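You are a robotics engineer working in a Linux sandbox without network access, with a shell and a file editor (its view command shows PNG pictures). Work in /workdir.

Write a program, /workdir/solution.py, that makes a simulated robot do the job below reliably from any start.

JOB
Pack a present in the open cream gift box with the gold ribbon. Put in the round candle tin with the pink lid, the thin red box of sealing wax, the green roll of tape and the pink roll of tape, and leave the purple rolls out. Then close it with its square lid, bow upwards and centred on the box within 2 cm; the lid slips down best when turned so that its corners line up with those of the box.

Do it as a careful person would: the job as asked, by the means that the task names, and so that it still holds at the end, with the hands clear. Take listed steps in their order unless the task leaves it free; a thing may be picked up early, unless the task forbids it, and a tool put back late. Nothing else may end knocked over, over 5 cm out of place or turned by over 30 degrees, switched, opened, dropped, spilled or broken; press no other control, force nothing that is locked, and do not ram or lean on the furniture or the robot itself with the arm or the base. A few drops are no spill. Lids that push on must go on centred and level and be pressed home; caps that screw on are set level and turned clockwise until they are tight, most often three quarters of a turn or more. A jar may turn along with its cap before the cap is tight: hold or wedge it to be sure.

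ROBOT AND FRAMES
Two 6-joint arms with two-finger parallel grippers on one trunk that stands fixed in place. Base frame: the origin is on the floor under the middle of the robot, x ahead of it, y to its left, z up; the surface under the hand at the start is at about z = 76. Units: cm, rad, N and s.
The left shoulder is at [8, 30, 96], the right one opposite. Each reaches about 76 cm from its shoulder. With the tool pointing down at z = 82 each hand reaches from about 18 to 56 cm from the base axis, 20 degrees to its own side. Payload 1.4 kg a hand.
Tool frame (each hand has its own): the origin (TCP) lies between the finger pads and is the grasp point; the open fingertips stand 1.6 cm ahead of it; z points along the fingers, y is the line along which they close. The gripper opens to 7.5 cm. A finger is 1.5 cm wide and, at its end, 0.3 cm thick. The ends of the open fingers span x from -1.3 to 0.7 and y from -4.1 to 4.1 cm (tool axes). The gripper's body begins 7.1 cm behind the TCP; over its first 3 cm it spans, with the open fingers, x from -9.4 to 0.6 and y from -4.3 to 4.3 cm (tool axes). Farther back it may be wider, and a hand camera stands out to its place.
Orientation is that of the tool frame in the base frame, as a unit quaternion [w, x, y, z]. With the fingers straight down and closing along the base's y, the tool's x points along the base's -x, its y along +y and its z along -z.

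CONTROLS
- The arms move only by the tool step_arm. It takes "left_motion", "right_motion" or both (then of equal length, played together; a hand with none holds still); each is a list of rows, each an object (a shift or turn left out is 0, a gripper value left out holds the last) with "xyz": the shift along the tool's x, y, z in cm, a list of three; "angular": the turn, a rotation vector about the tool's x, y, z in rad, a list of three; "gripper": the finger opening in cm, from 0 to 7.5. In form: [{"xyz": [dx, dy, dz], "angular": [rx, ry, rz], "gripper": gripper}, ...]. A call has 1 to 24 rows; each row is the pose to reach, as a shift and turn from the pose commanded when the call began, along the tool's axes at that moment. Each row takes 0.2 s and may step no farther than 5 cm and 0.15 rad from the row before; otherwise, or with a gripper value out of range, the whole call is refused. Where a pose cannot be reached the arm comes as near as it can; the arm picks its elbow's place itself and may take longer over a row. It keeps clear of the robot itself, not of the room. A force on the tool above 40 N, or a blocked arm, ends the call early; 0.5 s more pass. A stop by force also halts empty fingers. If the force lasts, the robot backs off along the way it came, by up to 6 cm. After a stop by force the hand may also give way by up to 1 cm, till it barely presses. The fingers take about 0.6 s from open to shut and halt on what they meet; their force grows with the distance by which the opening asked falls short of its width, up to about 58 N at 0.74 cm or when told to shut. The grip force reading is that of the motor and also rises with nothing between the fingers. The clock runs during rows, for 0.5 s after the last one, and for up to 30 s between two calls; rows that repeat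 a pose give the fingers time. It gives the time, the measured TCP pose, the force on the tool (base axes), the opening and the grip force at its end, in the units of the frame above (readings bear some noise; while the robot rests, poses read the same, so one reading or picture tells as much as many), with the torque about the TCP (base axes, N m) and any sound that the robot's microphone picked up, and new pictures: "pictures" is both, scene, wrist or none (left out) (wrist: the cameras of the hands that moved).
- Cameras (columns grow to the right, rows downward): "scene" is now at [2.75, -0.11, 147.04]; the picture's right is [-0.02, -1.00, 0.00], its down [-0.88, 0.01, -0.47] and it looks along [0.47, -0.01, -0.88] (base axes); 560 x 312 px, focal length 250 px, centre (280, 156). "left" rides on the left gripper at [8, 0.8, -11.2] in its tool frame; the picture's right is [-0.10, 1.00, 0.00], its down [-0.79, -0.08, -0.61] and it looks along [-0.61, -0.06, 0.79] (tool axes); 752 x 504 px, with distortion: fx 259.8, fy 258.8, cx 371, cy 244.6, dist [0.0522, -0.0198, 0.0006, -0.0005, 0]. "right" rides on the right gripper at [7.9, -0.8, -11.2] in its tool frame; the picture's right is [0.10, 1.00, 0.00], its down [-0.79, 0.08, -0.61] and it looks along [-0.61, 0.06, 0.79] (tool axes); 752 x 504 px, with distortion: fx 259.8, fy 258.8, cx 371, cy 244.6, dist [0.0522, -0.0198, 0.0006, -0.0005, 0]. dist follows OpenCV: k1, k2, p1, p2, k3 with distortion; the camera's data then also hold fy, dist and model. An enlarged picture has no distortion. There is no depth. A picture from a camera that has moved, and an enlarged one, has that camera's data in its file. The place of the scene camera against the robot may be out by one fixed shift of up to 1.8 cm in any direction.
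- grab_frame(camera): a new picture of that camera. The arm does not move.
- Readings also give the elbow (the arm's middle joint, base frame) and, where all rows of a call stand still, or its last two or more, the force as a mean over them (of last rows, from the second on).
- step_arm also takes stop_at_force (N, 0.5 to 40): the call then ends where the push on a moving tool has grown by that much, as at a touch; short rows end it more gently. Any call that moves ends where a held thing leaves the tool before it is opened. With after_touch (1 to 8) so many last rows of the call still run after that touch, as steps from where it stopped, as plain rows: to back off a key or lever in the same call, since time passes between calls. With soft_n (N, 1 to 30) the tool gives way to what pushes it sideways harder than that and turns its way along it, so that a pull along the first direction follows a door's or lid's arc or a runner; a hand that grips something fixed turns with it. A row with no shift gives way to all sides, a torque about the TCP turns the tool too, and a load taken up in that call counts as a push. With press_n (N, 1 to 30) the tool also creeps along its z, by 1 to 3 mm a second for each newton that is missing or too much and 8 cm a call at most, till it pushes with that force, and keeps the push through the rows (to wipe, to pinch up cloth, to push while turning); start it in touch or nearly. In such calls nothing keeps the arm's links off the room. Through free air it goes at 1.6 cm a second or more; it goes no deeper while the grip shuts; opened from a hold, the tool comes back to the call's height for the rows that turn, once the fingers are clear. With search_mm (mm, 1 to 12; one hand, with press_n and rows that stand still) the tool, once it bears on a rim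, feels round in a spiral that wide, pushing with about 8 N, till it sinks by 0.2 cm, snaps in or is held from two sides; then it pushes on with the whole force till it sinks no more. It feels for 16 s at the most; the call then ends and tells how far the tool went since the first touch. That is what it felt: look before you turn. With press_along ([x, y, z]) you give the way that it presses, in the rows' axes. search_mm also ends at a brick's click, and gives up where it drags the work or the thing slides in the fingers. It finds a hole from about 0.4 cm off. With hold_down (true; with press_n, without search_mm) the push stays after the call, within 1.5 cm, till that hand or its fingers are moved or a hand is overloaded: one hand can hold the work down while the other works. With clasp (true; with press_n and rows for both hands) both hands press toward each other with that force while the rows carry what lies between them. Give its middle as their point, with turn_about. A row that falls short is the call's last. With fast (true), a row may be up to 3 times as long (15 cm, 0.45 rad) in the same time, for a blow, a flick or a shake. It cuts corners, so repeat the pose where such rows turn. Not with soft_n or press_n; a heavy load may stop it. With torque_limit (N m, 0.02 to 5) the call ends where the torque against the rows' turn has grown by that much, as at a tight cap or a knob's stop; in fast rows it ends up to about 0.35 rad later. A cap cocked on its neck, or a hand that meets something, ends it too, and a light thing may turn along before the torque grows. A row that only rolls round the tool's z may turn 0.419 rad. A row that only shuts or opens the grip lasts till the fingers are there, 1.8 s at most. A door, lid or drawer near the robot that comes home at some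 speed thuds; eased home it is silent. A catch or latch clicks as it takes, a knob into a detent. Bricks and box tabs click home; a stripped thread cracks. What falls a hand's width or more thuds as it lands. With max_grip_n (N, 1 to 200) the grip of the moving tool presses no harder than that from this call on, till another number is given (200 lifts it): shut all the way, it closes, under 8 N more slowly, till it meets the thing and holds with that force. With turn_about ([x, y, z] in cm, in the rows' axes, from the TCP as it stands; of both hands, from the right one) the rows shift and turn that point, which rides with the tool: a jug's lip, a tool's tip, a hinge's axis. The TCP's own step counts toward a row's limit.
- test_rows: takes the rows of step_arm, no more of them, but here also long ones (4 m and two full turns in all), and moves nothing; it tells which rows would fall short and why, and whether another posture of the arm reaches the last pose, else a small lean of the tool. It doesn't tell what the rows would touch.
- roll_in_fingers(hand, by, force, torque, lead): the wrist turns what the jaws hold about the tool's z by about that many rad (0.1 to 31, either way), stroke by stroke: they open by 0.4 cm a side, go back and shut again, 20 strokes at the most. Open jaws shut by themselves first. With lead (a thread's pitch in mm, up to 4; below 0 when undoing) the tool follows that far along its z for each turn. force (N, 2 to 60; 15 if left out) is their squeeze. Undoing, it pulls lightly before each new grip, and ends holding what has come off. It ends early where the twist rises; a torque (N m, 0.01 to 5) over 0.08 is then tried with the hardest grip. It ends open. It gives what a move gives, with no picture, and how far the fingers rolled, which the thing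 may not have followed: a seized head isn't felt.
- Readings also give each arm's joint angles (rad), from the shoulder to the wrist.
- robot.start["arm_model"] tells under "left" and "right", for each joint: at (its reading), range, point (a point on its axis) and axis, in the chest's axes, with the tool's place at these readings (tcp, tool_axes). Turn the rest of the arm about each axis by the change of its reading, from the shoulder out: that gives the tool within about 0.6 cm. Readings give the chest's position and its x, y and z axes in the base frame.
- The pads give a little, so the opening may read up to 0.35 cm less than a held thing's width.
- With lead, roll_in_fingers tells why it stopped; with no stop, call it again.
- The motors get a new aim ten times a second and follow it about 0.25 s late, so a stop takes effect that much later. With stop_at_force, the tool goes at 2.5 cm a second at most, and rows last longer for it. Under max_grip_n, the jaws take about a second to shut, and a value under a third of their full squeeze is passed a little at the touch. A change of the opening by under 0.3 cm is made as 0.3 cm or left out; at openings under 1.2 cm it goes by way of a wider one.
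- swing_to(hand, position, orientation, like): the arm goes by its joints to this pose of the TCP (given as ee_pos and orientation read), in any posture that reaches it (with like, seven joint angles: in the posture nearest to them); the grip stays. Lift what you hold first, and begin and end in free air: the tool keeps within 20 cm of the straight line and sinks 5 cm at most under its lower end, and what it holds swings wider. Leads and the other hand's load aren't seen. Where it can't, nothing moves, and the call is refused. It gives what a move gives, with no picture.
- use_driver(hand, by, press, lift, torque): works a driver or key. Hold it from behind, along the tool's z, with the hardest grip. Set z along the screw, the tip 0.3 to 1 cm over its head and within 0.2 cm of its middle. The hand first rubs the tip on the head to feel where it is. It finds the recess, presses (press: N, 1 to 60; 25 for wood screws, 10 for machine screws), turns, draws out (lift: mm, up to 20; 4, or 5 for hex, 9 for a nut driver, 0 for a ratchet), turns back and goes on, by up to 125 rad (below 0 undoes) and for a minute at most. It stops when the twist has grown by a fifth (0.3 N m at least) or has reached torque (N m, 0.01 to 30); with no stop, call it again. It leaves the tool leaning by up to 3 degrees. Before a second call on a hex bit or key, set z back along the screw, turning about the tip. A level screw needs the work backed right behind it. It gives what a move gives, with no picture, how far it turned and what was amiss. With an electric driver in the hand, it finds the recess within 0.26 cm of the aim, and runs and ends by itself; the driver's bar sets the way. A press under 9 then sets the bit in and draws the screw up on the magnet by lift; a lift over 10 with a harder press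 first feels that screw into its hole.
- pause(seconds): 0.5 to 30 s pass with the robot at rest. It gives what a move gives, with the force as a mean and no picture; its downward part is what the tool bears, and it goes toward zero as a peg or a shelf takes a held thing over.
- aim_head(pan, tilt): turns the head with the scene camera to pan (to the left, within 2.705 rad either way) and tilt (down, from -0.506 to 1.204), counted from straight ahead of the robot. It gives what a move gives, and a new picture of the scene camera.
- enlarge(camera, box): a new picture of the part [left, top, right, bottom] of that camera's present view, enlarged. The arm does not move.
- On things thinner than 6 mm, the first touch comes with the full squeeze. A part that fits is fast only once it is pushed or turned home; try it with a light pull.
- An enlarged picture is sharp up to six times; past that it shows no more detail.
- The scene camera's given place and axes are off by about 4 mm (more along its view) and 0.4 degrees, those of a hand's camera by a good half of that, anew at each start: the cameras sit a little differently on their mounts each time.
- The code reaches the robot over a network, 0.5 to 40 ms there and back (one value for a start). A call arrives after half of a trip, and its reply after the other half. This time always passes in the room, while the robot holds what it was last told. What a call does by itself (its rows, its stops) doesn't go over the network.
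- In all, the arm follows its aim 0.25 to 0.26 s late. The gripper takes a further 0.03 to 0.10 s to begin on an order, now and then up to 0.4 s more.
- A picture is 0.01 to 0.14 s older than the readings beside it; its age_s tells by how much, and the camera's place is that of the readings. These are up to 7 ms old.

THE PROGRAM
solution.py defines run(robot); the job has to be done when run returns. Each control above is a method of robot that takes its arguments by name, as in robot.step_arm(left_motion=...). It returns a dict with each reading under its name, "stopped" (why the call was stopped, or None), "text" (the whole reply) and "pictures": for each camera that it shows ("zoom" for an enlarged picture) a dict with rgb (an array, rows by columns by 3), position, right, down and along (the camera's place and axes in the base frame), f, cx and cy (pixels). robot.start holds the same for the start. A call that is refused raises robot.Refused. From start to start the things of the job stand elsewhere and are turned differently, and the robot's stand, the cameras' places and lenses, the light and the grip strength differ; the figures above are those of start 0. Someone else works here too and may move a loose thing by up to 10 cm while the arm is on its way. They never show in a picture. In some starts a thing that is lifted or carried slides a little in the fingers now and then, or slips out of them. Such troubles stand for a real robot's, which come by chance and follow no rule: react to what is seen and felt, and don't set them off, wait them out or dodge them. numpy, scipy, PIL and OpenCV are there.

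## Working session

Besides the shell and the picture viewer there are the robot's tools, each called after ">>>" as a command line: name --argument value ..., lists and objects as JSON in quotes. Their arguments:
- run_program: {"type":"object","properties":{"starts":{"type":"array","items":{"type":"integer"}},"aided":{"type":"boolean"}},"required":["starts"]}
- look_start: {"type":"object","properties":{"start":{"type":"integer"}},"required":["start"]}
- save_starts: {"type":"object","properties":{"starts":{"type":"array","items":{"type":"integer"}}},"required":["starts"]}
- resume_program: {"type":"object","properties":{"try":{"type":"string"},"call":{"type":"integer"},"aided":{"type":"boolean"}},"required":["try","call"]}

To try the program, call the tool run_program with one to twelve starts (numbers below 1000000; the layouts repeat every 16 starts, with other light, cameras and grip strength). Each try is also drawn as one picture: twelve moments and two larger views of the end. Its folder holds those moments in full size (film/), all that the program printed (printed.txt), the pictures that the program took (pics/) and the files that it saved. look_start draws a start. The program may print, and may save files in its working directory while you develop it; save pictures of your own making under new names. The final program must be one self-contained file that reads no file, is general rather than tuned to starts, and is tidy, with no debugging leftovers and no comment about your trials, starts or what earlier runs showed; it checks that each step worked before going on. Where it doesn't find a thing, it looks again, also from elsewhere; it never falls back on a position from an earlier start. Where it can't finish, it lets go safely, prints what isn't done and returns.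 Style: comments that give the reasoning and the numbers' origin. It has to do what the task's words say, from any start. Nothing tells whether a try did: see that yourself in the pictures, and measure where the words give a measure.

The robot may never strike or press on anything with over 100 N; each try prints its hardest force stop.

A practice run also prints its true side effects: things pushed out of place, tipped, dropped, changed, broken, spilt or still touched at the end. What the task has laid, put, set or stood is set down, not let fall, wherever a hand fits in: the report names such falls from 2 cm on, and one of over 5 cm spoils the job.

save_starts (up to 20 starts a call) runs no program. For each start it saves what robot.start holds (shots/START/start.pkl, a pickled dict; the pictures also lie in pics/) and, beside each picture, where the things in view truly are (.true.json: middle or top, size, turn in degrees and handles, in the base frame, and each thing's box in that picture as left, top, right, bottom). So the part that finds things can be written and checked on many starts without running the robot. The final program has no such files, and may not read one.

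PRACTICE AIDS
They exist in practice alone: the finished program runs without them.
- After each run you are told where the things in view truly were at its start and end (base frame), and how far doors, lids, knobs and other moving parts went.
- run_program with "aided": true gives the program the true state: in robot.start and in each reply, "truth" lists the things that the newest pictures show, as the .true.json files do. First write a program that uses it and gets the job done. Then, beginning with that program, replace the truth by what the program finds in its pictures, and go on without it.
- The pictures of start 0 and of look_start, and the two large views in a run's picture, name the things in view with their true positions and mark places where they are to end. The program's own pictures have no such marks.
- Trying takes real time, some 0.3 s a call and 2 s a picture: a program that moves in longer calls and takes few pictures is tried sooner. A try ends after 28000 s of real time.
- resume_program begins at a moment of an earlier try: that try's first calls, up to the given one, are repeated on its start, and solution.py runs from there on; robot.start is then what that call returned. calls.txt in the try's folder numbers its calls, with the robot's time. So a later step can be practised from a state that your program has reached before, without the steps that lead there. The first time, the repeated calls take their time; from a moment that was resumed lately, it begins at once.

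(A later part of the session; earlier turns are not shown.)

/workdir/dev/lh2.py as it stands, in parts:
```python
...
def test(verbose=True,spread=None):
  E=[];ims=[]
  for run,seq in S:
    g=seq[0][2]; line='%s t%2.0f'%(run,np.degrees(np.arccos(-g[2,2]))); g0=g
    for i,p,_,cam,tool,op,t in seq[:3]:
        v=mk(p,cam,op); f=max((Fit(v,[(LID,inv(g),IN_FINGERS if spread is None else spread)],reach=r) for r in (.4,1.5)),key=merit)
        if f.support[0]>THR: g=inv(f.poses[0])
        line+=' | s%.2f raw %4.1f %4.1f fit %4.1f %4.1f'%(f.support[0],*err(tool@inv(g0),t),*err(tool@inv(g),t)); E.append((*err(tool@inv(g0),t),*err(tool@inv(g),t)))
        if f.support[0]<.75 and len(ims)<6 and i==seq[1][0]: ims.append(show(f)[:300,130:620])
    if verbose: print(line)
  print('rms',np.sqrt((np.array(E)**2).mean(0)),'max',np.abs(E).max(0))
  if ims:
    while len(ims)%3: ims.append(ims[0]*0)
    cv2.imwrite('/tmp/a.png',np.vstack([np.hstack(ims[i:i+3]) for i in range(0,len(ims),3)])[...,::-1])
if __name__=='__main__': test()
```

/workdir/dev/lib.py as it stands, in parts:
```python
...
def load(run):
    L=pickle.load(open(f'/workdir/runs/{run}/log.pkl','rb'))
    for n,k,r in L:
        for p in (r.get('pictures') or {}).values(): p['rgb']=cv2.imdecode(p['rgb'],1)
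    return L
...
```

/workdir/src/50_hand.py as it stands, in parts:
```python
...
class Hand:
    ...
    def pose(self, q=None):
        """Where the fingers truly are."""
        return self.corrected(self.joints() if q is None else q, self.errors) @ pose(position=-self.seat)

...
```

>>> run_program --starts '[1000,1001,1002,1003,1004,1005,1006,1007,1008,1009,1010,1011]'

```text
start 1000: the program ran to its end; ended at 308 s after 202 calls; force stops 0; side effects: none; picture: runs/026_start1000/film.png
truly, at the start (base frame, cm): rose candle tin middle [50.0, 13.0, 76.8], turned -90.0 degrees; gift box middle [39.0, -10.4, 80.8], turned 53.0 degrees; sealing wax box middle [42.1, 16.5, 78.3], turned -171.0 degrees; washi tape roll middle [24.6, 13.2, 76.7], turned 91.0 degrees; washi tape roll middle [25.8, -12.7, 76.7], turned -68.0 degrees; box lid middle [34.0, -33.2, 78.6], turned -24.0 degrees; polishing block middle [45.0, 35.0, 78.6], turned -90.0 degrees; sticker pack middle [54.6, -25.5, 81.7], turned -90.0 degrees; eraser middle [53.5, 27.5, 76.6], turned -20.0 degrees; polish tin lid middle [45.0, 44.5, 78.3], turned -90.0 degrees; beeswax polish tin middle [45.0, 44.5, 77.3], turned -90.0 degrees; sticker pack middle [57.4, -25.0, 81.9], turned -90.0 degrees; sticker pack middle [58.8, -24.5, 82.1], turned -90.0 degrees; rose tin lid middle [50.0, 13.0, 77.4], turned -90.0 degrees; sticker pack middle [60.2, -23.7, 81.7], turned -90.0 degrees; tape drawer middle [43.0, -31.0, 65.9], slid to 0.0 (shut 0.0, open 30.0)
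truly, at the end (base frame, cm): rose candle tin middle [40.5, -13.8, 77.2], turned -109.0 degrees; gift box middle [39.9, -10.4, 80.8], turned 51.0 degrees; sealing wax box middle [41.2, -8.8, 78.7], turned -116.0 degrees; box lid middle [39.9, -10.4, 85.7], turned 52.0 degrees; polish tin lid middle [45.0, 44.5, 78.3], turned -90.0 degrees; beeswax polish tin middle [45.0, 44.5, 77.3], turned -90.0 degrees; polishing block middle [45.0, 35.0, 78.6], turned -90.0 degrees; duster middle [48.5, 57.5, 80.6], turned 0.0 degrees; kraft card middle [55.0, -47.0, 76.0], turned -93.0 degrees; sticker pack middle [54.6, -25.5, 81.7], turned -90.0 degrees; sticker pack middle [57.4, -25.0, 81.9], turned -90.0 degrees; eraser middle [53.5, 27.5, 76.6], turned -20.0 degrees; tester pad middle [58.8, 37.0, 76.3], turned -86.0 degrees; sticker pack middle [58.8, -24.5, 82.1], turned -90.0 degrees; wooden rubber stamp middle [54.0, -60.0, 79.9], turned -90.0 degrees; tape drawer middle [43.0, -31.0, 65.9], slid to 0.0 (shut 0.0, open 30.0)
truly, parts that move: tape drawer slides from 0 (shut) to 300 (open) mm: 0 at the start, 0 to 0 on the way, 0 at the end; card drawer slides from 0 (shut) to 300 (open) mm: 0 at the start, 0 to 0 on the way, 0 at the end; bow notebook cover turns from 0 (shut) to 180 (open) degrees: -0 at the start, -0 to -0 on the way, -0 at the end
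Looking again: the lid isn't where it was
Done: the four presents are in the box and its lid is on.

start 1001: the program ran to its end; ended at 277 s after 190 calls; force stops 0; side effects: none; picture: runs/026_start1001/film.png
truly, at the start (base frame, cm): rose candle tin middle [60.0, 18.0, 76.8], turned -90.0 degrees; gift box middle [57.9, 2.3, 80.8], turned -99.0 degrees; sealing wax box middle [46.9, 23.7, 78.3], turned -85.0 degrees; washi tape roll middle [38.5, 4.9, 76.7], turned -109.0 degrees; washi tape roll middle [38.8, -7.6, 76.7], turned -34.0 degrees; box lid middle [46.1, -33.6, 78.6], turned -166.0 degrees; polishing block middle [55.0, 40.0, 78.6], turned -90.0 degrees; rose tin lid middle [60.0, 18.0, 77.4], turned -90.0 degrees; card drawer middle [53.0, 28.3, 65.9], slid to 0.0 (shut 0.0, open 30.0); tape drawer middle [53.0, -26.0, 65.9], slid to 0.0 (shut 0.0, open 30.0); polish tin lid middle [55.0, 49.5, 78.3], turned -90.0 degrees; eraser middle [63.5, 32.5, 76.6], turned -20.0 degrees; beeswax polish tin middle [55.0, 49.5, 77.3], turned -90.0 degrees; sticker pack middle [64.6, -20.5, 81.7], turned -90.0 degrees; sticker pack middle [67.4, -20.0, 81.9], turned -90.0 degrees; kraft card middle [65.0, -42.0, 76.0], turned -93.0 degrees
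truly, at the end (base frame, cm): gift box middle [58.4, 2.7, 80.8], turned -99.0 degrees; sealing wax box middle [58.9, 5.2, 78.7], turned -87.0 degrees; washi tape roll middle [59.8, -0.1, 79.0], turned -152.0 degrees; washi tape roll middle [59.9, -0.3, 80.5], turned -58.0 degrees; box lid middle [58.3, 2.6, 85.7], turned 171.0 degrees; polishing block middle [55.0, 40.0, 78.6], turned -90.0 degrees; polish tin lid middle [55.0, 49.5, 78.3], turned -90.0 degrees; beeswax polish tin middle [55.0, 49.5, 77.3], turned -90.0 degrees; duster middle [58.5, 62.5, 80.6], turned 0.0 degrees; eraser middle [63.5, 32.5, 76.6], turned -20.0 degrees; wooden rubber stamp middle [64.0, -55.0, 79.9], turned -90.0 degrees; kraft card middle [65.0, -42.0, 76.0], turned -93.0 degrees; card drawer middle [53.0, 28.3, 65.9], slid to 0.0 (shut 0.0, open 30.0); tester pad middle [68.8, 42.0, 76.3], turned -86.0 degrees; tape drawer middle [53.0, -26.0, 65.9], slid to 0.0 (shut 0.0, open 30.0); sticker pack middle [64.6, -20.5, 81.7], turned -90.0 degrees
truly, parts that move: card drawer slides from 0 (shut) to 300 (open) mm: 0 at the start, 0 to 0 on the way, 0 at the end; tape drawer slides from 0 (shut) to 300 (open) mm: 0 at the start, 0 to 0 on the way, 0 at the end; bow notebook cover turns from 0 (shut) to 180 (open) degrees: -0 at the start, -0 to -0 on the way, -0 at the end
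Done: the four presents are in the box and its lid is on.

start 1002: the program ran to its end; ended at 330 s after 216 calls; force stops 0; side effects: none; picture: runs/026_start1002/film.png
truly, at the start (base frame, cm): gift box middle [52.8, -6.9, 80.8], turned 96.0 degrees; sealing wax box middle [47.8, 10.7, 78.3], turned 128.0 degrees; washi tape roll middle [35.5, 4.3, 76.7], turned 120.0 degrees; washi tape roll middle [40.4, -9.5, 76.7], turned -115.0 degrees; box lid middle [40.5, -28.9, 78.6], turned 54.0 degrees; polishing block middle [55.0, 35.0, 78.6], turned -90.0 degrees; polish tin lid middle [55.0, 44.5, 78.3], turned -90.0 degrees; beeswax polish tin middle [55.0, 44.5, 77.3], turned -90.0 degrees; sticker pack middle [64.6, -25.5, 81.7], turned -90.0 degrees; tape drawer middle [53.0, -31.0, 65.9], slid to 0.0 (shut 0.0, open 30.0); eraser middle [63.5, 27.5, 76.6], turned -20.0 degrees; card drawer middle [53.0, 23.3, 65.9], slid to 0.0 (shut 0.0, open 30.0); sticker pack middle [67.4, -25.0, 81.9], turned -90.0 degrees; rose tin lid middle [60.0, 13.0, 77.4], turned -90.0 degrees; sticker pack middle [68.8, -24.5, 82.1], turned -90.0 degrees; duster middle [58.5, 57.5, 80.6], turned 0.0 degrees
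truly, at the end (base frame, cm): gift box middle [53.2, -6.1, 80.8], turned 96.0 degrees; washi tape roll middle [54.8, -8.5, 79.0], turned 85.0 degrees; washi tape roll middle [54.7, -8.9, 80.5], turned -171.0 degrees; box lid middle [53.1, -6.2, 85.7], turned 6.0 degrees; polish tin lid middle [55.0, 44.5, 78.3], turned -90.0 degrees; beeswax polish tin middle [55.0, 44.5, 77.3], turned -90.0 degrees; polishing block middle [55.0, 35.0, 78.6], turned -90.0 degrees; duster middle [58.5, 57.5, 80.6], turned 0.0 degrees; kraft card middle [65.0, -47.0, 76.0], turned -93.0 degrees; sticker pack middle [64.6, -25.5, 81.7], turned -90.0 degrees; eraser middle [63.5, 27.5, 76.6], turned -20.0 degrees; tape drawer middle [53.0, -31.0, 65.9], slid to 0.0 (shut 0.0, open 30.0); wooden rubber stamp middle [64.0, -60.0, 79.9], turned -90.0 degrees; sticker pack middle [67.4, -25.0, 81.9], turned -90.0 degrees; tester pad middle [68.8, 37.0, 76.3], turned -86.0 degrees; sticker pack middle [68.8, -24.5, 82.1], turned -90.0 degrees
truly, parts that move: tape drawer slides from 0 (shut) to 300 (open) mm: 0 at the start, 0 to 0 on the way, 0 at the end; card drawer slides from 0 (shut) to 300 (open) mm: 0 at the start, 0 to 0 on the way, 0 at the end; bow notebook cover turns from 0 (shut) to 180 (open) degrees: -0 at the start, -0 to -0 on the way, -0 at the end
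Looking again: stopped in row 7 (right hand): the held thing left the tool
Done: the four presents are in the box and its lid is on.

start 1003: the program ran to its end; ended at 301 s after 192 calls; force stops 0; side effects: none; picture: runs/026_start1003/film.png
truly, at the start (base frame, cm): rose candle tin middle [60.0, 18.0, 76.8], turned -90.0 degrees; gift box middle [54.1, 3.7, 80.8], turned -97.0 degrees; sealing wax box middle [38.1, 16.1, 78.3], turned -74.0 degrees; washi tape roll middle [48.9, 17.0, 76.7], turned -87.0 degrees; washi tape roll middle [36.9, -4.8, 76.7], turned 82.0 degrees; box lid middle [39.3, -20.5, 78.6], turned 92.0 degrees; rose tin lid middle [60.0, 18.0, 77.4], turned -90.0 degrees; card drawer middle [53.0, 28.3, 65.9], slid to 0.0 (shut 0.0, open 30.0); tape drawer middle [53.0, -26.0, 65.9], slid to 0.0 (shut 0.0, open 30.0); polish tin lid middle [55.0, 49.5, 78.3], turned -90.0 degrees; eraser middle [63.5, 32.5, 76.6], turned -20.0 degrees; beeswax polish tin middle [55.0, 49.5, 77.3], turned -90.0 degrees; sticker pack middle [64.6, -20.5, 81.7], turned -90.0 degrees; sticker pack middle [67.4, -20.0, 81.9], turned -90.0 degrees; kraft card middle [65.0, -42.0, 76.0], turned -93.0 degrees; sticker pack middle [68.8, -19.5, 82.1], turned -90.0 degrees
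truly, at the end (base frame, cm): gift box middle [54.8, 3.4, 80.8], turned -98.0 degrees; box lid middle [54.7, 3.4, 85.7], turned 172.0 degrees; polishing block middle [55.0, 40.0, 78.6], turned -90.0 degrees; polish tin lid middle [55.0, 49.5, 78.3], turned -90.0 degrees; beeswax polish tin middle [55.0, 49.5, 77.3], turned -90.0 degrees; duster middle [58.5, 62.5, 80.6], turned 0.0 degrees; kraft card middle [65.0, -42.0, 76.0], turned -93.0 degrees; eraser middle [63.5, 32.5, 76.6], turned -20.0 degrees; wooden rubber stamp middle [64.0, -55.0, 79.9], turned -90.0 degrees; sticker pack middle [64.6, -20.5, 81.7], turned -90.0 degrees; tape drawer middle [53.0, -26.0, 65.9], slid to 0.0 (shut 0.0, open 30.0); card drawer middle [53.0, 28.3, 65.9], slid to 0.0 (shut 0.0, open 30.0); tester pad middle [68.8, 42.0, 76.3], turned -86.0 degrees; sticker pack middle [67.4, -20.0, 81.9], turned -90.0 degrees; sticker pack middle [68.8, -19.5, 82.1], turned -90.0 degrees; sticker pack middle [70.2, -18.7, 81.7], turned -90.0 degrees
truly, parts that move: card drawer slides from 0 (shut) to 300 (open) mm: 0 at the start, 0 to 0 on the way, 0 at the end; tape drawer slides from 0 (shut) to 300 (open) mm: 0 at the start, 0 to 0 on the way, 0 at the end; bow notebook cover turns from 0 (shut) to 180 (open) degrees: -0 at the start, -0 to -0 on the way, -0 at the end
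Looking again: the pink tape isn't where it was
Done: the four presents are in the box and its lid is on.

start 1004: the program ran to its end; ended at 278 s after 184 calls; force stops 0; side effects: none; picture: runs/026_start1004/film.png
truly, at the start (base frame, cm): rose candle tin middle [50.0, 23.0, 76.8], turned -90.0 degrees; gift box middle [43.5, 2.2, 80.8], turned -178.0 degrees; sealing wax box middle [32.8, 28.9, 78.3], turned -132.0 degrees; washi tape roll middle [31.6, 5.6, 76.7], turned -40.0 degrees; washi tape roll middle [32.7, -1.6, 76.7], turned 103.0 degrees; box lid middle [33.6, -28.7, 78.6], turned -110.0 degrees; rose tin lid middle [50.0, 23.0, 77.4], turned -90.0 degrees; polishing block middle [45.0, 45.0, 78.6], turned -90.0 degrees; eraser middle [53.5, 37.5, 76.6], turned -20.0 degrees; kraft card middle [55.0, -37.0, 76.0], turned -93.0 degrees; sticker pack middle [54.6, -15.5, 81.7], turned -90.0 degrees; card drawer middle [43.0, 33.3, 65.9], slid to 0.0 (shut 0.0, open 30.0); sticker pack middle [57.4, -15.0, 81.9], turned -90.0 degrees; tape drawer middle [43.0, -21.0, 65.9], slid to 0.0 (shut 0.0, open 30.0); sticker pack middle [58.8, -14.5, 82.1], turned -90.0 degrees; wooden rubber stamp middle [54.0, -50.0, 79.9], turned -90.0 degrees
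truly, at the end (base frame, cm): rose candle tin middle [46.1, 5.2, 77.2], turned -94.0 degrees; gift box middle [44.0, 2.6, 80.8], turned -177.0 degrees; sealing wax box middle [44.1, 0.3, 78.7], turned -107.0 degrees; washi tape roll middle [45.1, 5.8, 80.5], turned 141.0 degrees; box lid middle [44.0, 2.5, 85.7], turned -177.0 degrees; polishing block middle [45.0, 45.0, 78.6], turned -90.0 degrees; polish tin lid middle [45.0, 54.5, 78.3], turned -90.0 degrees; wooden rubber stamp middle [54.0, -50.0, 79.9], turned -90.0 degrees; eraser middle [53.5, 37.5, 76.6], turned -20.0 degrees; beeswax polish tin middle [45.0, 54.5, 77.3], turned -90.0 degrees; kraft card middle [55.0, -37.0, 76.0], turned -93.0 degrees; tester pad middle [58.8, 47.0, 76.3], turned -86.0 degrees; card drawer middle [43.0, 33.3, 65.9], slid to 0.0 (shut 0.0, open 30.0); duster middle [48.5, 67.5, 80.6], turned 0.0 degrees; ink pad middle [59.0, -63.0, 76.8], turned -90.0 degrees; sticker pack middle [54.6, -15.5, 81.7], turned -90.0 degrees
truly, parts that move: card drawer slides from 0 (shut) to 300 (open) mm: 0 at the start, 0 to 0 on the way, 0 at the end; tape drawer slides from 0 (shut) to 300 (open) mm: 0 at the start, 0 to 0 on the way, 0 at the end; bow notebook cover turns from 0 (shut) to 180 (open) degrees: -0 at the start, -0 to -0 on the way, -0 at the end
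Done: the four presents are in the box and its lid is on.

start 1005: the program ran to its end; ended at 311 s after 202 calls; force stops 0; side effects: none; picture: runs/026_start1005/film.png
truly, at the start (base frame, cm): rose candle tin middle [50.0, 13.0, 76.8], turned -90.0 degrees; gift box middle [49.4, -1.6, 80.8], turned 62.0 degrees; sealing wax box middle [41.0, 21.6, 78.3], turned -80.0 degrees; washi tape roll middle [34.9, -2.1, 76.7], turned 44.0 degrees; washi tape roll middle [25.9, -16.7, 76.7], turned 159.0 degrees; box lid middle [36.4, -40.0, 78.6], turned -43.0 degrees; polishing block middle [45.0, 35.0, 78.6], turned -90.0 degrees; sticker pack middle [54.6, -25.5, 81.7], turned -90.0 degrees; polish tin lid middle [45.0, 44.5, 78.3], turned -90.0 degrees; eraser middle [53.5, 27.5, 76.6], turned -20.0 degrees; beeswax polish tin middle [45.0, 44.5, 77.3], turned -90.0 degrees; sticker pack middle [57.4, -25.0, 81.9], turned -90.0 degrees; sticker pack middle [58.8, -24.5, 82.1], turned -90.0 degrees; sticker pack middle [60.2, -23.7, 81.7], turned -90.0 degrees; tape drawer middle [43.0, -31.0, 65.9], slid to 0.0 (shut 0.0, open 30.0); rose tin lid middle [50.0, 13.0, 77.4], turned -90.0 degrees
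truly, at the end (base frame, cm): gift box middle [50.1, -1.7, 80.8], turned 64.0 degrees; sealing wax box middle [50.7, 0.2, 78.7], turned -104.0 degrees; washi tape roll middle [50.5, -4.8, 79.0], turned -25.0 degrees; washi tape roll middle [50.7, -4.6, 80.5], turned 143.0 degrees; box lid middle [50.1, -1.8, 85.7], turned 64.0 degrees; polish tin lid middle [45.0, 44.5, 78.3], turned -90.0 degrees; beeswax polish tin middle [45.0, 44.5, 77.3], turned -90.0 degrees; polishing block middle [45.0, 35.0, 78.6], turned -90.0 degrees; duster middle [48.5, 57.5, 80.6], turned 0.0 degrees; kraft card middle [55.0, -47.0, 76.0], turned -93.0 degrees; sticker pack middle [54.6, -25.5, 81.7], turned -90.0 degrees; eraser middle [53.5, 27.5, 76.6], turned -20.0 degrees; wooden rubber stamp middle [54.0, -60.0, 79.9], turned -90.0 degrees; sticker pack middle [57.4, -25.0, 81.9], turned -90.0 degrees; tester pad middle [58.8, 37.0, 76.3], turned -86.0 degrees; sticker pack middle [58.8, -24.5, 82.1], turned -90.0 degrees
truly, parts that move: tape drawer slides from 0 (shut) to 300 (open) mm: 0 at the start, 0 to 0 on the way, 0 at the end; card drawer slides from 0 (shut) to 300 (open) mm: 0 at the start, 0 to 0 on the way, 0 at the end; bow notebook cover turns from 0 (shut) to 180 (open) degrees: -0 at the start, -0 to -0 on the way, -0 at the end
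Done: the four presents are in the box and its lid is on.

start 1006: the program ran to its end; ended at 294 s after 189 calls; force stops 0; side effects: none; picture: runs/026_start1006/film.png
truly, at the start (base frame, cm): rose candle tin middle [60.0, 18.0, 76.8], turned -90.0 degrees; gift box middle [54.5, 1.6, 80.8], turned 157.0 degrees; sealing wax box middle [40.0, 23.2, 78.3], turned -66.0 degrees; washi tape roll middle [51.9, 14.4, 76.7], turned 10.0 degrees; washi tape roll middle [36.8, -5.1, 76.7], turned 71.0 degrees; box lid middle [50.1, -25.6, 78.6], turned -108.0 degrees; polishing block middle [55.0, 40.0, 78.6], turned -90.0 degrees; rose tin lid middle [60.0, 18.0, 77.4], turned -90.0 degrees; card drawer middle [53.0, 28.3, 65.9], slid to 0.0 (shut 0.0, open 30.0); tape drawer middle [53.0, -26.0, 65.9], slid to 0.0 (shut 0.0, open 30.0); polish tin lid middle [55.0, 49.5, 78.3], turned -90.0 degrees; eraser middle [63.5, 32.5, 76.6], turned -20.0 degrees; beeswax polish tin middle [55.0, 49.5, 77.3], turned -90.0 degrees; sticker pack middle [64.6, -20.5, 81.7], turned -90.0 degrees; sticker pack middle [67.4, -20.0, 81.9], turned -90.0 degrees; kraft card middle [65.0, -42.0, 76.0], turned -93.0 degrees
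truly, at the end (base frame, cm): gift box middle [55.0, 1.9, 80.8], turned 157.0 degrees; sealing wax box middle [54.4, -0.4, 78.7], turned -126.0 degrees; washi tape roll middle [58.3, 3.0, 79.0], turned 131.0 degrees; washi tape roll middle [57.9, 3.1, 80.5], turned 68.0 degrees; box lid middle [55.0, 1.8, 85.7], turned -113.0 degrees; polishing block middle [55.0, 40.0, 78.6], turned -90.0 degrees; polish tin lid middle [55.0, 49.5, 78.3], turned -90.0 degrees; beeswax polish tin middle [55.0, 49.5, 77.3], turned -90.0 degrees; duster middle [58.5, 62.5, 80.6], turned 0.0 degrees; kraft card middle [65.0, -42.0, 76.0], turned -93.0 degrees; eraser middle [63.5, 32.5, 76.6], turned -20.0 degrees; wooden rubber stamp middle [64.0, -55.0, 79.9], turned -90.0 degrees; card drawer middle [53.0, 28.3, 65.9], slid to 0.0 (shut 0.0, open 30.0); tester pad middle [68.8, 42.0, 76.3], turned -86.0 degrees; tape drawer middle [53.0, -26.0, 65.9], slid to 0.0 (shut 0.0, open 30.0); sticker pack middle [64.6, -20.5, 81.7], turned -90.0 degrees
truly, parts that move: card drawer slides from 0 (shut) to 300 (open) mm: 0 at the start, 0 to 0 on the way, 0 at the end; tape drawer slides from 0 (shut) to 300 (open) mm: 0 at the start, 0 to 0 on the way, 0 at the end; bow notebook cover turns from 0 (shut) to 180 (open) degrees: -0 at the start, -0 to -0 on the way, -0 at the end
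Done: the four presents are in the box and its lid is on.

start 1007: the program ran to its end; ended at 326 s after 208 calls; force stops 0; side effects: none; picture: runs/026_start1007/film.png
truly, at the start (base frame, cm): rose candle tin middle [55.0, 23.0, 76.8], turned -90.0 degrees; gift box middle [49.2, 6.5, 80.8], turned -114.0 degrees; sealing wax box middle [35.1, 30.6, 78.3], turned 48.0 degrees; washi tape roll middle [32.5, 15.5, 76.7], turned -165.0 degrees; washi tape roll middle [33.4, -10.2, 76.7], turned -15.0 degrees; box lid middle [40.6, -26.0, 78.6], turned 61.0 degrees; rose tin lid middle [55.0, 23.0, 77.4], turned -90.0 degrees; polishing block middle [50.0, 45.0, 78.6], turned -90.0 degrees; eraser middle [58.5, 37.5, 76.6], turned -20.0 degrees; card drawer middle [48.0, 33.3, 65.9], slid to 0.0 (shut 0.0, open 30.0); kraft card middle [60.0, -37.0, 76.0], turned -93.0 degrees; sticker pack middle [59.6, -15.5, 81.7], turned -90.0 degrees; tape drawer middle [48.0, -21.0, 65.9], slid to 0.0 (shut 0.0, open 30.0); sticker pack middle [62.4, -15.0, 81.9], turned -90.0 degrees; polish tin lid middle [50.0, 54.5, 78.3], turned -90.0 degrees; beeswax polish tin middle [50.0, 54.5, 77.3], turned -90.0 degrees
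truly, at the end (base frame, cm): gift box middle [49.5, 6.7, 80.8], turned -113.0 degrees; sealing wax box middle [48.5, 4.9, 78.7], turned 44.0 degrees; washi tape roll middle [51.7, 9.3, 79.0], turned -179.0 degrees; washi tape roll middle [51.8, 9.2, 80.5], turned 6.0 degrees; box lid middle [49.5, 6.6, 85.7], turned 67.0 degrees; polishing block middle [50.0, 45.0, 78.6], turned -90.0 degrees; polish tin lid middle [50.0, 54.5, 78.3], turned -90.0 degrees; beeswax polish tin middle [50.0, 54.5, 77.3], turned -90.0 degrees; wooden rubber stamp middle [59.0, -50.0, 79.9], turned -90.0 degrees; eraser middle [58.5, 37.5, 76.6], turned -20.0 degrees; kraft card middle [60.0, -37.0, 76.0], turned -93.0 degrees; duster middle [53.5, 67.5, 80.6], turned 0.0 degrees; tester pad middle [63.8, 47.0, 76.3], turned -86.0 degrees; card drawer middle [48.0, 33.3, 65.9], slid to 0.0 (shut 0.0, open 30.0); sticker pack middle [59.6, -15.5, 81.7], turned -90.0 degrees; tape drawer middle [48.0, -21.0, 65.9], slid to 0.0 (shut 0.0, open 30.0)
truly, parts that move: card drawer slides from 0 (shut) to 300 (open) mm: 0 at the start, 0 to 0 on the way, 0 at the end; tape drawer slides from 0 (shut) to 300 (open) mm: 0 at the start, 0 to 0 on the way, 0 at the end; bow notebook cover turns from 0 (shut) to 180 (open) degrees: -0 at the start, -0 to -0 on the way, -0 at the end
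Looking again: stopped in row 6 (right hand): the held thing left the tool
Done: the four presents are in the box and its lid is on.

start 1008: the program ran to its end; ended at 273 s after 181 calls; force stops 0; side effects: none; picture: runs/026_start1008/film.png
truly, at the start (base frame, cm): gift box middle [48.4, 0.8, 80.8], turned -90.0 degrees; sealing wax box middle [38.1, 16.7, 78.3], turned 61.0 degrees; washi tape roll middle [34.9, 1.8, 76.7], turned 8.0 degrees; washi tape roll middle [35.5, -7.0, 76.7], turned -22.0 degrees; box lid middle [42.1, -20.1, 78.6], turned -159.0 degrees; polishing block middle [50.0, 40.0, 78.6], turned -90.0 degrees; rose tin lid middle [55.0, 18.0, 77.4], turned -90.0 degrees; eraser middle [58.5, 32.5, 76.6], turned -20.0 degrees; sticker pack middle [59.6, -20.5, 81.7], turned -90.0 degrees; polish tin lid middle [50.0, 49.5, 78.3], turned -90.0 degrees; card drawer middle [48.0, 28.3, 65.9], slid to 0.0 (shut 0.0, open 30.0); tape drawer middle [48.0, -26.0, 65.9], slid to 0.0 (shut 0.0, open 30.0); beeswax polish tin middle [50.0, 49.5, 77.3], turned -90.0 degrees; sticker pack middle [62.4, -20.0, 81.9], turned -90.0 degrees; kraft card middle [60.0, -42.0, 76.0], turned -93.0 degrees; sticker pack middle [63.8, -19.5, 82.1], turned -90.0 degrees
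truly, at the end (base frame, cm): rose candle tin middle [51.3, 3.5, 77.2], turned -56.0 degrees; gift box middle [48.8, 1.3, 80.8], turned -89.0 degrees; sealing wax box middle [48.7, -1.6, 78.7], turned 75.0 degrees; box lid middle [48.7, 1.2, 85.7], turned -179.0 degrees; polishing block middle [50.0, 40.0, 78.6], turned -90.0 degrees; polish tin lid middle [50.0, 49.5, 78.3], turned -90.0 degrees; beeswax polish tin middle [50.0, 49.5, 77.3], turned -90.0 degrees; duster middle [53.5, 62.5, 80.6], turned 0.0 degrees; kraft card middle [60.0, -42.0, 76.0], turned -93.0 degrees; wooden rubber stamp middle [59.0, -55.0, 79.9], turned -90.0 degrees; eraser middle [58.5, 32.5, 76.6], turned -20.0 degrees; tester pad middle [63.8, 42.0, 76.3], turned -86.0 degrees; sticker pack middle [59.6, -20.5, 81.7], turned -90.0 degrees; sticker pack middle [62.4, -20.0, 81.9], turned -90.0 degrees; card drawer middle [48.0, 28.3, 65.9], slid to 0.0 (shut 0.0, open 30.0); tape drawer middle [48.0, -26.0, 65.9], slid to 0.0 (shut 0.0, open 30.0)
truly, parts that move: card drawer slides from 0 (shut) to 300 (open) mm: 0 at the start, 0 to 0 on the way, 0 at the end; tape drawer slides from 0 (shut) to 300 (open) mm: 0 at the start, 0 to 0 on the way, 0 at the end; bow notebook cover turns from 0 (shut) to 180 (open) degrees: -0 at the start, -0 to -0 on the way, -0 at the end
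Done: the four presents are in the box and its lid is on.

start 1009: the program ran to its end; ended at 291 s after 194 calls; force stops 0; side effects: none; picture: runs/026_start1009/film.png
truly, at the start (base frame, cm): rose candle tin middle [60.0, 13.0, 76.8], turned -90.0 degrees; gift box middle [58.4, -4.6, 80.8], turned 59.0 degrees; sealing wax box middle [41.6, 1.6, 78.3], turned 151.0 degrees; washi tape roll middle [35.0, -8.2, 76.7], turned 160.0 degrees; washi tape roll middle [38.4, -18.8, 76.7], turned 74.0 degrees; box lid middle [52.5, -39.3, 78.6], turned -92.0 degrees; polishing block middle [55.0, 35.0, 78.6], turned -90.0 degrees; polish tin lid middle [55.0, 44.5, 78.3], turned -90.0 degrees; beeswax polish tin middle [55.0, 44.5, 77.3], turned -90.0 degrees; sticker pack middle [64.6, -25.5, 81.7], turned -90.0 degrees; tape drawer middle [53.0, -31.0, 65.9], slid to 0.0 (shut 0.0, open 30.0); eraser middle [63.5, 27.5, 76.6], turned -20.0 degrees; card drawer middle [53.0, 23.3, 65.9], slid to 0.0 (shut 0.0, open 30.0); sticker pack middle [67.4, -25.0, 81.9], turned -90.0 degrees; rose tin lid middle [60.0, 13.0, 77.4], turned -90.0 degrees; sticker pack middle [68.8, -24.5, 82.1], turned -90.0 degrees
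truly, at the end (base frame, cm): rose candle tin middle [59.6, -8.0, 77.2], turned -88.0 degrees; gift box middle [58.7, -4.7, 80.8], turned 58.0 degrees; washi tape roll middle [59.1, -6.5, 80.5], turned 104.0 degrees; box lid middle [58.6, -4.8, 85.7], turned 58.0 degrees; polish tin lid middle [55.0, 44.5, 78.3], turned -90.0 degrees; beeswax polish tin middle [55.0, 44.5, 77.3], turned -90.0 degrees; polishing block middle [55.0, 35.0, 78.6], turned -90.0 degrees; duster middle [58.5, 57.5, 80.6], turned 0.0 degrees; kraft card middle [65.0, -47.0, 76.0], turned -93.0 degrees; sticker pack middle [64.6, -25.5, 81.7], turned -90.0 degrees; tape drawer middle [53.0, -31.0, 65.9], slid to 0.0 (shut 0.0, open 30.0); eraser middle [63.5, 27.5, 76.6], turned -20.0 degrees; wooden rubber stamp middle [64.0, -60.0, 79.9], turned -90.0 degrees; sticker pack middle [67.4, -25.0, 81.9], turned -90.0 degrees; tester pad middle [68.8, 37.0, 76.3], turned -86.0 degrees; sticker pack middle [68.8, -24.5, 82.1], turned -90.0 degrees
truly, parts that move: tape drawer slides from 0 (shut) to 300 (open) mm: 0 at the start, 0 to 0 on the way, 0 at the end; card drawer slides from 0 (shut) to 300 (open) mm: 0 at the start, 0 to 0 on the way, 0 at the end; bow notebook cover turns from 0 (shut) to 180 (open) degrees: -0 at the start, -0 to -0 on the way, -0 at the end
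Done: the four presents are in the box and its lid is on.

start 1010: the program ran to its end; ended at 297 s after 175 calls; force stops 0; side effects: none; picture: runs/026_start1010/film.png
truly, at the start (base frame, cm): rose candle tin middle [50.0, 18.0, 76.8], turned -90.0 degrees; gift box middle [49.2, 0.3, 80.8], turned -152.0 degrees; sealing wax box middle [27.0, 26.1, 78.3], turned -154.0 degrees; washi tape roll middle [28.4, 11.6, 76.7], turned 37.0 degrees; washi tape roll middle [27.0, -2.1, 76.7], turned 34.0 degrees; box lid middle [32.8, -21.7, 78.6], turned 82.0 degrees; polishing block middle [45.0, 40.0, 78.6], turned -90.0 degrees; eraser middle [53.5, 32.5, 76.6], turned -20.0 degrees; sticker pack middle [54.6, -20.5, 81.7], turned -90.0 degrees; rose tin lid middle [50.0, 18.0, 77.4], turned -90.0 degrees; sticker pack middle [57.4, -20.0, 81.9], turned -90.0 degrees; polish tin lid middle [45.0, 49.5, 78.3], turned -90.0 degrees; sticker pack middle [58.8, -19.5, 82.1], turned -90.0 degrees; kraft card middle [55.0, -42.0, 76.0], turned -93.0 degrees; beeswax polish tin middle [45.0, 49.5, 77.3], turned -90.0 degrees; card drawer middle [43.0, 28.3, 65.9], slid to 0.0 (shut 0.0, open 30.0)
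truly, at the end (base frame, cm): gift box middle [49.7, 0.2, 80.8], turned -151.0 degrees; box lid middle [49.6, 0.2, 85.7], turned 119.0 degrees; polishing block middle [45.0, 40.0, 78.6], turned -90.0 degrees; polish tin lid middle [45.0, 49.5, 78.3], turned -90.0 degrees; beeswax polish tin middle [45.0, 49.5, 77.3], turned -90.0 degrees; duster middle [48.5, 62.5, 80.6], turned 0.0 degrees; kraft card middle [55.0, -42.0, 76.0], turned -93.0 degrees; eraser middle [53.5, 32.5, 76.6], turned -20.0 degrees; wooden rubber stamp middle [54.0, -55.0, 79.9], turned -90.0 degrees; tester pad middle [58.8, 42.0, 76.3], turned -86.0 degrees; sticker pack middle [54.6, -20.5, 81.7], turned -90.0 degrees; sticker pack middle [57.4, -20.0, 81.9], turned -90.0 degrees; sticker pack middle [58.8, -19.5, 82.1], turned -90.0 degrees; tape drawer middle [43.0, -26.0, 65.9], slid to 0.0 (shut 0.0, open 30.0); card drawer middle [43.0, 28.3, 65.9], slid to 0.0 (shut 0.0, open 30.0); sticker pack middle [63.2, -21.8, 82.5], turned -90.0 degrees
truly, parts that move: card drawer slides from 0 (shut) to 300 (open) mm: 0 at the start, 0 to 0 on the way, 0 at the end; tape drawer slides from 0 (shut) to 300 (open) mm: 0 at the start, 0 to 0 on the way, 0 at the end; bow notebook cover turns from 0 (shut) to 180 (open) degrees: -0 at the start, -0 to -0 on the way, -0 at the end
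Done: the four presents are in the box and its lid is on.

start 1011: the program ran to its end; ended at 285 s after 185 calls; force stops 0; side effects: none; picture: runs/026_start1011/film.png
truly, at the start (base frame, cm): rose candle tin middle [55.0, 13.0, 76.8], turned -90.0 degrees; gift box middle [53.2, -6.9, 80.8], turned -114.0 degrees; sealing wax box middle [43.0, 14.5, 78.3], turned 163.0 degrees; washi tape roll middle [31.2, 11.6, 76.7], turned -26.0 degrees; washi tape roll middle [39.9, -5.1, 76.7], turned 112.0 degrees; box lid middle [45.0, -42.1, 78.6], turned 80.0 degrees; polishing block middle [50.0, 35.0, 78.6], turned -90.0 degrees; polish tin lid middle [50.0, 44.5, 78.3], turned -90.0 degrees; beeswax polish tin middle [50.0, 44.5, 77.3], turned -90.0 degrees; sticker pack middle [59.6, -25.5, 81.7], turned -90.0 degrees; eraser middle [58.5, 27.5, 76.6], turned -20.0 degrees; tape drawer middle [48.0, -31.0, 65.9], slid to 0.0 (shut 0.0, open 30.0); sticker pack middle [62.4, -25.0, 81.9], turned -90.0 degrees; card drawer middle [48.0, 23.3, 65.9], slid to 0.0 (shut 0.0, open 30.0); sticker pack middle [63.8, -24.5, 82.1], turned -90.0 degrees; rose tin lid middle [55.0, 13.0, 77.4], turned -90.0 degrees
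truly, at the end (base frame, cm): rose candle tin middle [57.2, -5.4, 77.2], turned -147.0 degrees; gift box middle [53.5, -6.8, 80.8], turned -114.0 degrees; washi tape roll middle [56.7, -7.0, 80.5], turned 110.0 degrees; box lid middle [53.5, -6.9, 85.7], turned 156.0 degrees; polish tin lid middle [50.0, 44.5, 78.3], turned -90.0 degrees; beeswax polish tin middle [50.0, 44.5, 77.3], turned -90.0 degrees; polishing block middle [50.0, 35.0, 78.6], turned -90.0 degrees; duster middle [53.5, 57.5, 80.6], turned 0.0 degrees; kraft card middle [60.0, -47.0, 76.0], turned -93.0 degrees; sticker pack middle [59.6, -25.5, 81.7], turned -90.0 degrees; eraser middle [58.5, 27.5, 76.6], turned -20.0 degrees; wooden rubber stamp middle [59.0, -60.0, 79.9], turned -90.0 degrees; sticker pack middle [62.4, -25.0, 81.9], turned -90.0 degrees; tape drawer middle [48.0, -31.0, 65.9], slid to 0.0 (shut 0.0, open 30.0); tester pad middle [63.8, 37.0, 76.3], turned -86.0 degrees; sticker pack middle [63.8, -24.5, 82.1], turned -90.0 degrees
truly, parts that move: tape drawer slides from 0 (shut) to 300 (open) mm: 0 at the start, 0 to 0 on the way, 0 at the end; card drawer slides from 0 (shut) to 300 (open) mm: 0 at the start, 0 to 0 on the way, 0 at the end; bow notebook cover turns from 0 (shut) to 180 (open) degrees: -0 at the start, -0 to -0 on the way, -0 at the end
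Done: the four presents are in the box and its lid is on.
```

```bash
cd /workdir; ls runs/026_start1010; ls runs/026_start1010/pics | tail -30; tail -60 runs/026_start1010/calls.txt | cut -c1-110 | grep -n "grab\|enlarge\|aim_head"; cat dev/end.py | head -30
```

```text
calls.txt
film
film.png
pics
printed.txt
solution.py
144_right.json
144_right.png
148_left.json
148_left.png
150_left.json
150_left.png
156_left.json
156_left.png
159_left.json
159_left.png
173_right.json
173_right.png
177_left.json
177_left.png
179_left.json
179_left.png
181_left.json
181_left.png
185_left.json
185_left.png
187_left.json
187_left.png
189_left.json
189_left.png
199_left.json
199_left.png
205_scene.json
205_scene.png
206_zoom.json
206_zoom.png
4:119 197.9 s grab_frame
7:122 212.9 s grab_frame
9:124 214.7 s grab_frame
14:129 226.2 s grab_frame
17:132 229.1 s grab_frame
30:145 248.6 s grab_frame
33:148 256.8 s grab_frame
35:150 262.4 s grab_frame
37:152 264.2 s grab_frame
40:155 269.0 s grab_frame
42:157 270.9 s grab_frame
44:159 275.5 s grab_frame
53:168 287.3 s grab_frame
59:174 297.4 s aim_head
60:175 297.5 s enlarge
"""end.py NNN: one line a try, from the aided logs: where things truly ended"""
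exec(open('/workdir/dev/lib.py').read())
for d in sorted(glob.glob('/workdir/runs/'+sys.argv[1]+'*')):
    try: L=pickle.load(open(d+'/log.pkl','rb'))
    except Exception as e: print(d,e); continue
    out=[]; box=None
    for n,k,r in L:
        for t in r.get('truth') or []:
            if t['name']=='gift box': box=t
    for t in [r for n,k,r in L if r.get('truth')][-1]['truth']:
        if t['name']=='box lid': out.append('lid %s t%d'%(np.round(np.array(t['centre'])-box['centre'],1),t['tilt']))
    print(d[-10:],*out,open(d+'/printed.txt').read().strip().split('\n')[-1][:60])
```

View /workdir/runs/026_start1010/film.png

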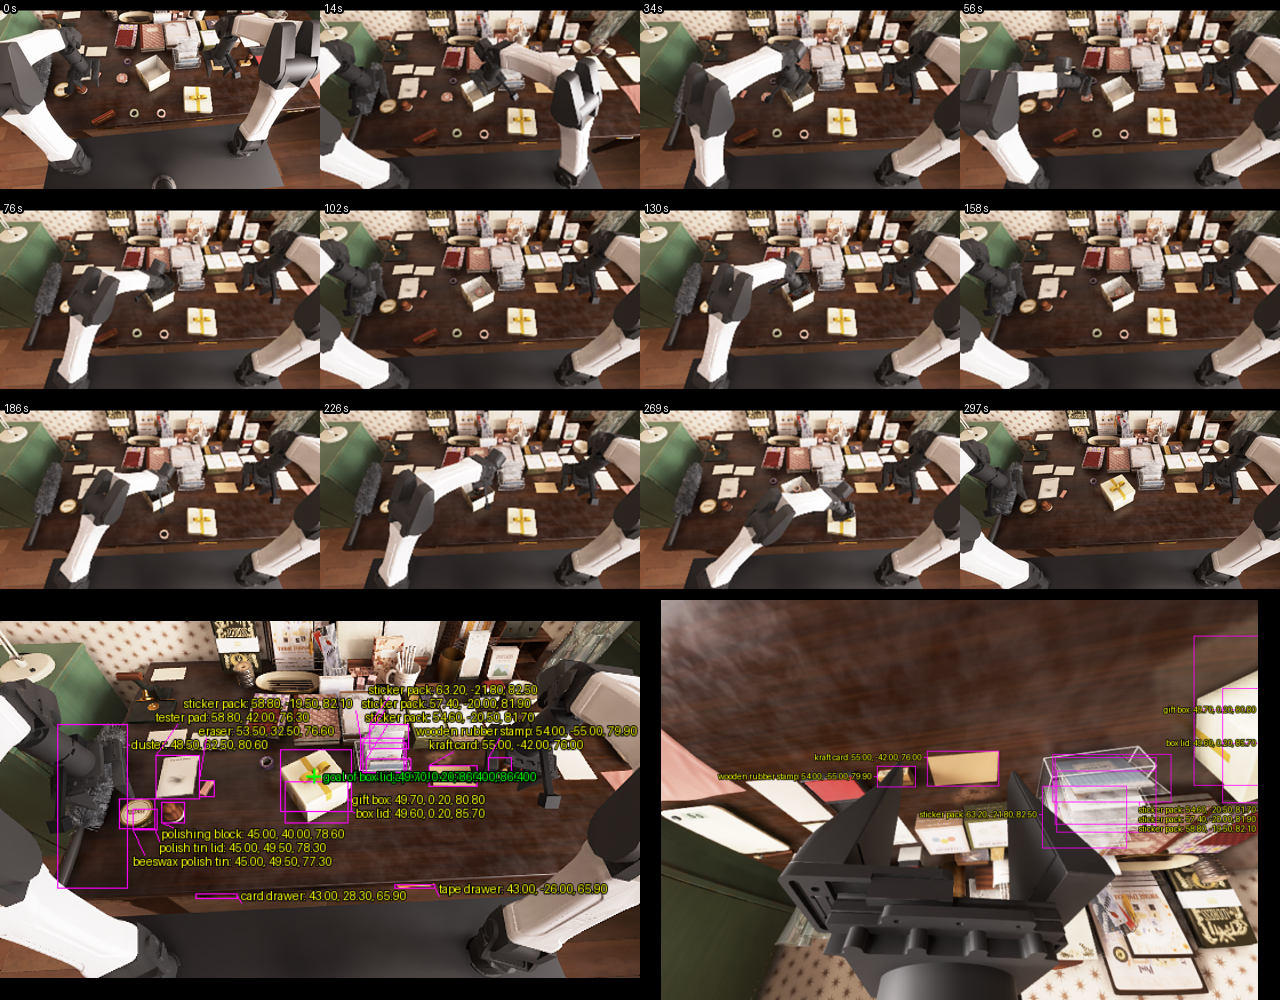

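```bash
cd /workdir; cat runs/026_start1010/pics/173_right.json; cat > dev/inbox.py <<'EOF'
"""inbox.py RUN start:x,y ... : montage of the last look straight into the box, and the last zoom"""
import sys, glob, json, numpy as np, cv2
run=sys.argv[1]; tiles=[]
for a in sys.argv[2:]:
    s,xy=a.split(':'); b=np.array([*map(float,xy.split(',')),80.0])
    d=f'/workdir/runs/{run}_start{s}'
    best=None
    for f in sorted(glob.glob(d+'/pics/*_left.json')+glob.glob(d+'/pics/*_right.json')):
        c=json.load(open(f)); p=np.array(c['position'])
        if abs(p[2]-105)<2.2 and np.hypot(*(p-b)[:2])<10: best=(f,c)
    f,c=best; p=np.array(c['position']); v=b-p
    x,y,z=(v@np.array(c[k]) for k in ('right','down','along'))
    u,w=c['cx']+c['f']*x/z, c['cy']+c['f']*y/z
    im=cv2.imread(f[:-4]+'png'); M=np.array([[1.4,0,160-1.4*u],[0,1.4,160-1.4*w]])
    t=cv2.warpAffine(im,M,(320,320)); cv2.putText(t,s+' '+f.split('/')[-1][:-5],(4,16),0,0.55,(0,255,255),2)
    tiles.append(t)
while len(tiles)%4: tiles.append(np.zeros_like(tiles[0]))
cv2.imwrite('/tmp/a.png',np.vstack([np.hstack(tiles[i:i+4]) for i in range(0,len(tiles),4)]))
EOF
python3 dev/inbox.py 026 1000:39.9,-10.4 1001:58.4,2.7 1002:53.2,-6.1 1003:54.8,3.4 1004:44,2.6 1005:50.1,-1.7 1006:55,1.9 1007:49.5,6.7 1008:48.8,1.3 1009:58.7,-4.7 1010:49.7,0.2 1011:53.5,-6.8
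```

```text
{"position": [49.39, 0.19, 106.6], "right": [0.9436, 0.2383, 0.2296], "down": [0.1597, -0.9356, 0.3148], "along": [0.2898, -0.2604, -0.921], "f": 259.8, "cx": 371.0, "cy": 244.6, "fy": 258.8, "dist": [0.0522, -0.0198, 0.0006, -0.0005, 0], "model": "radial", "age_s": 0.024}Traceback (most recent call last):
  File "/workdir/dev/inbox.py", line 11, in <module>
    f,c=best; p=np.array(c['position']); v=b-p
    ^^^
TypeError: cannot unpack non-iterable NoneType object
```

View /tmp/a.png

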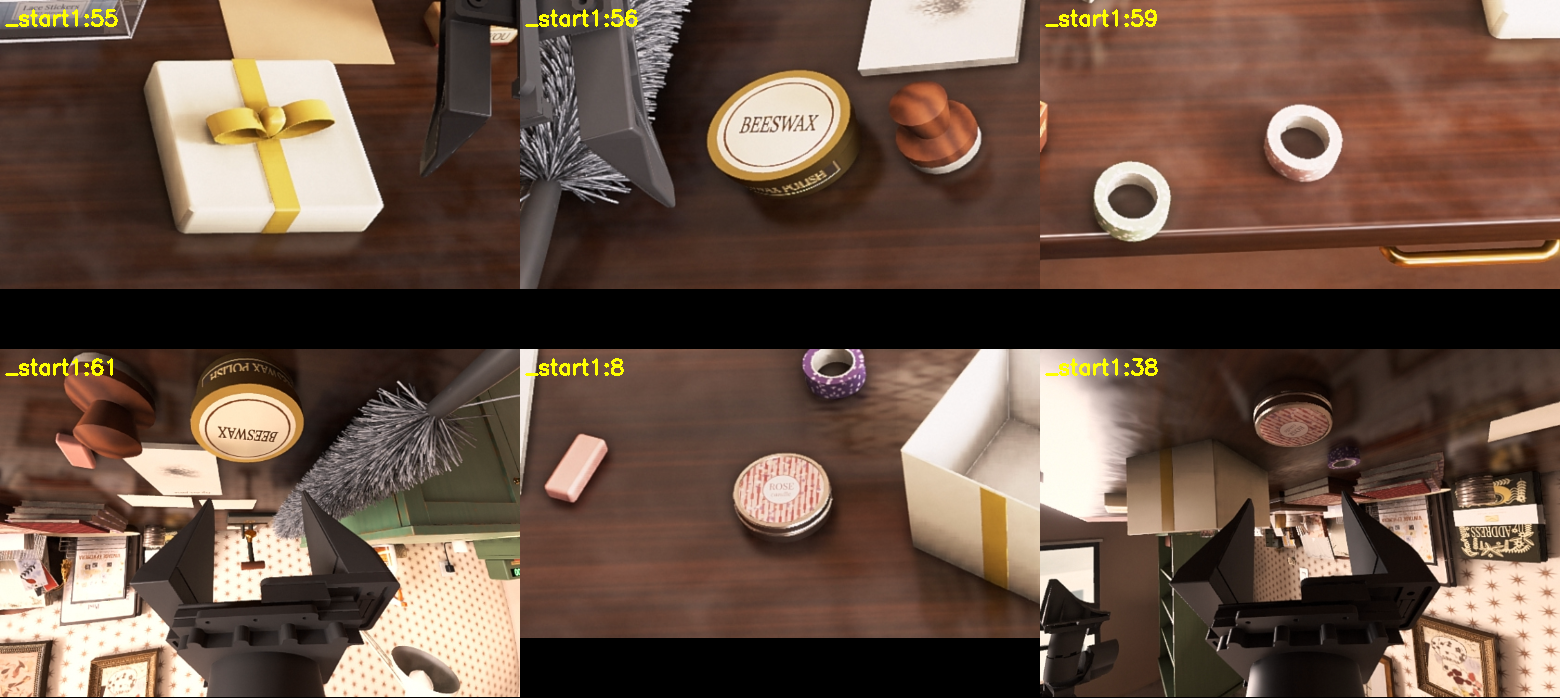

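```bash
cd /workdir; sed -i 's/abs(p\[2\]-105)<2.2 and np.hypot(\*(p-b)\[:2\])<10/abs(p[2]-105)<4.5 and np.hypot(*(p-b)[:2])<11 and c["along"][2]<-0.85 and not any(i>int(f.split("\/")[-1][:3])>0 for i in ()) and int(f.split("\/")[-1][:3])<last-22/; s/    best=None/    best=None; last=max(int(g.split("\/")[-1][:3]) for g in glob.glob(d+"\/pics\/*.json"))/' dev/inbox.py; python3 dev/inbox.py 026 1000:39.9,-10.4 1001:58.4,2.7 1002:53.2,-6.1 1003:54.8,3.4 1004:44,2.6 1005:50.1,-1.7 1006:55,1.9 1007:49.5,6.7 1008:48.8,1.3 1009:58.7,-4.7 1010:49.7,0.2 1011:53.5,-6.8 && echo ok
```

```text
ok
```

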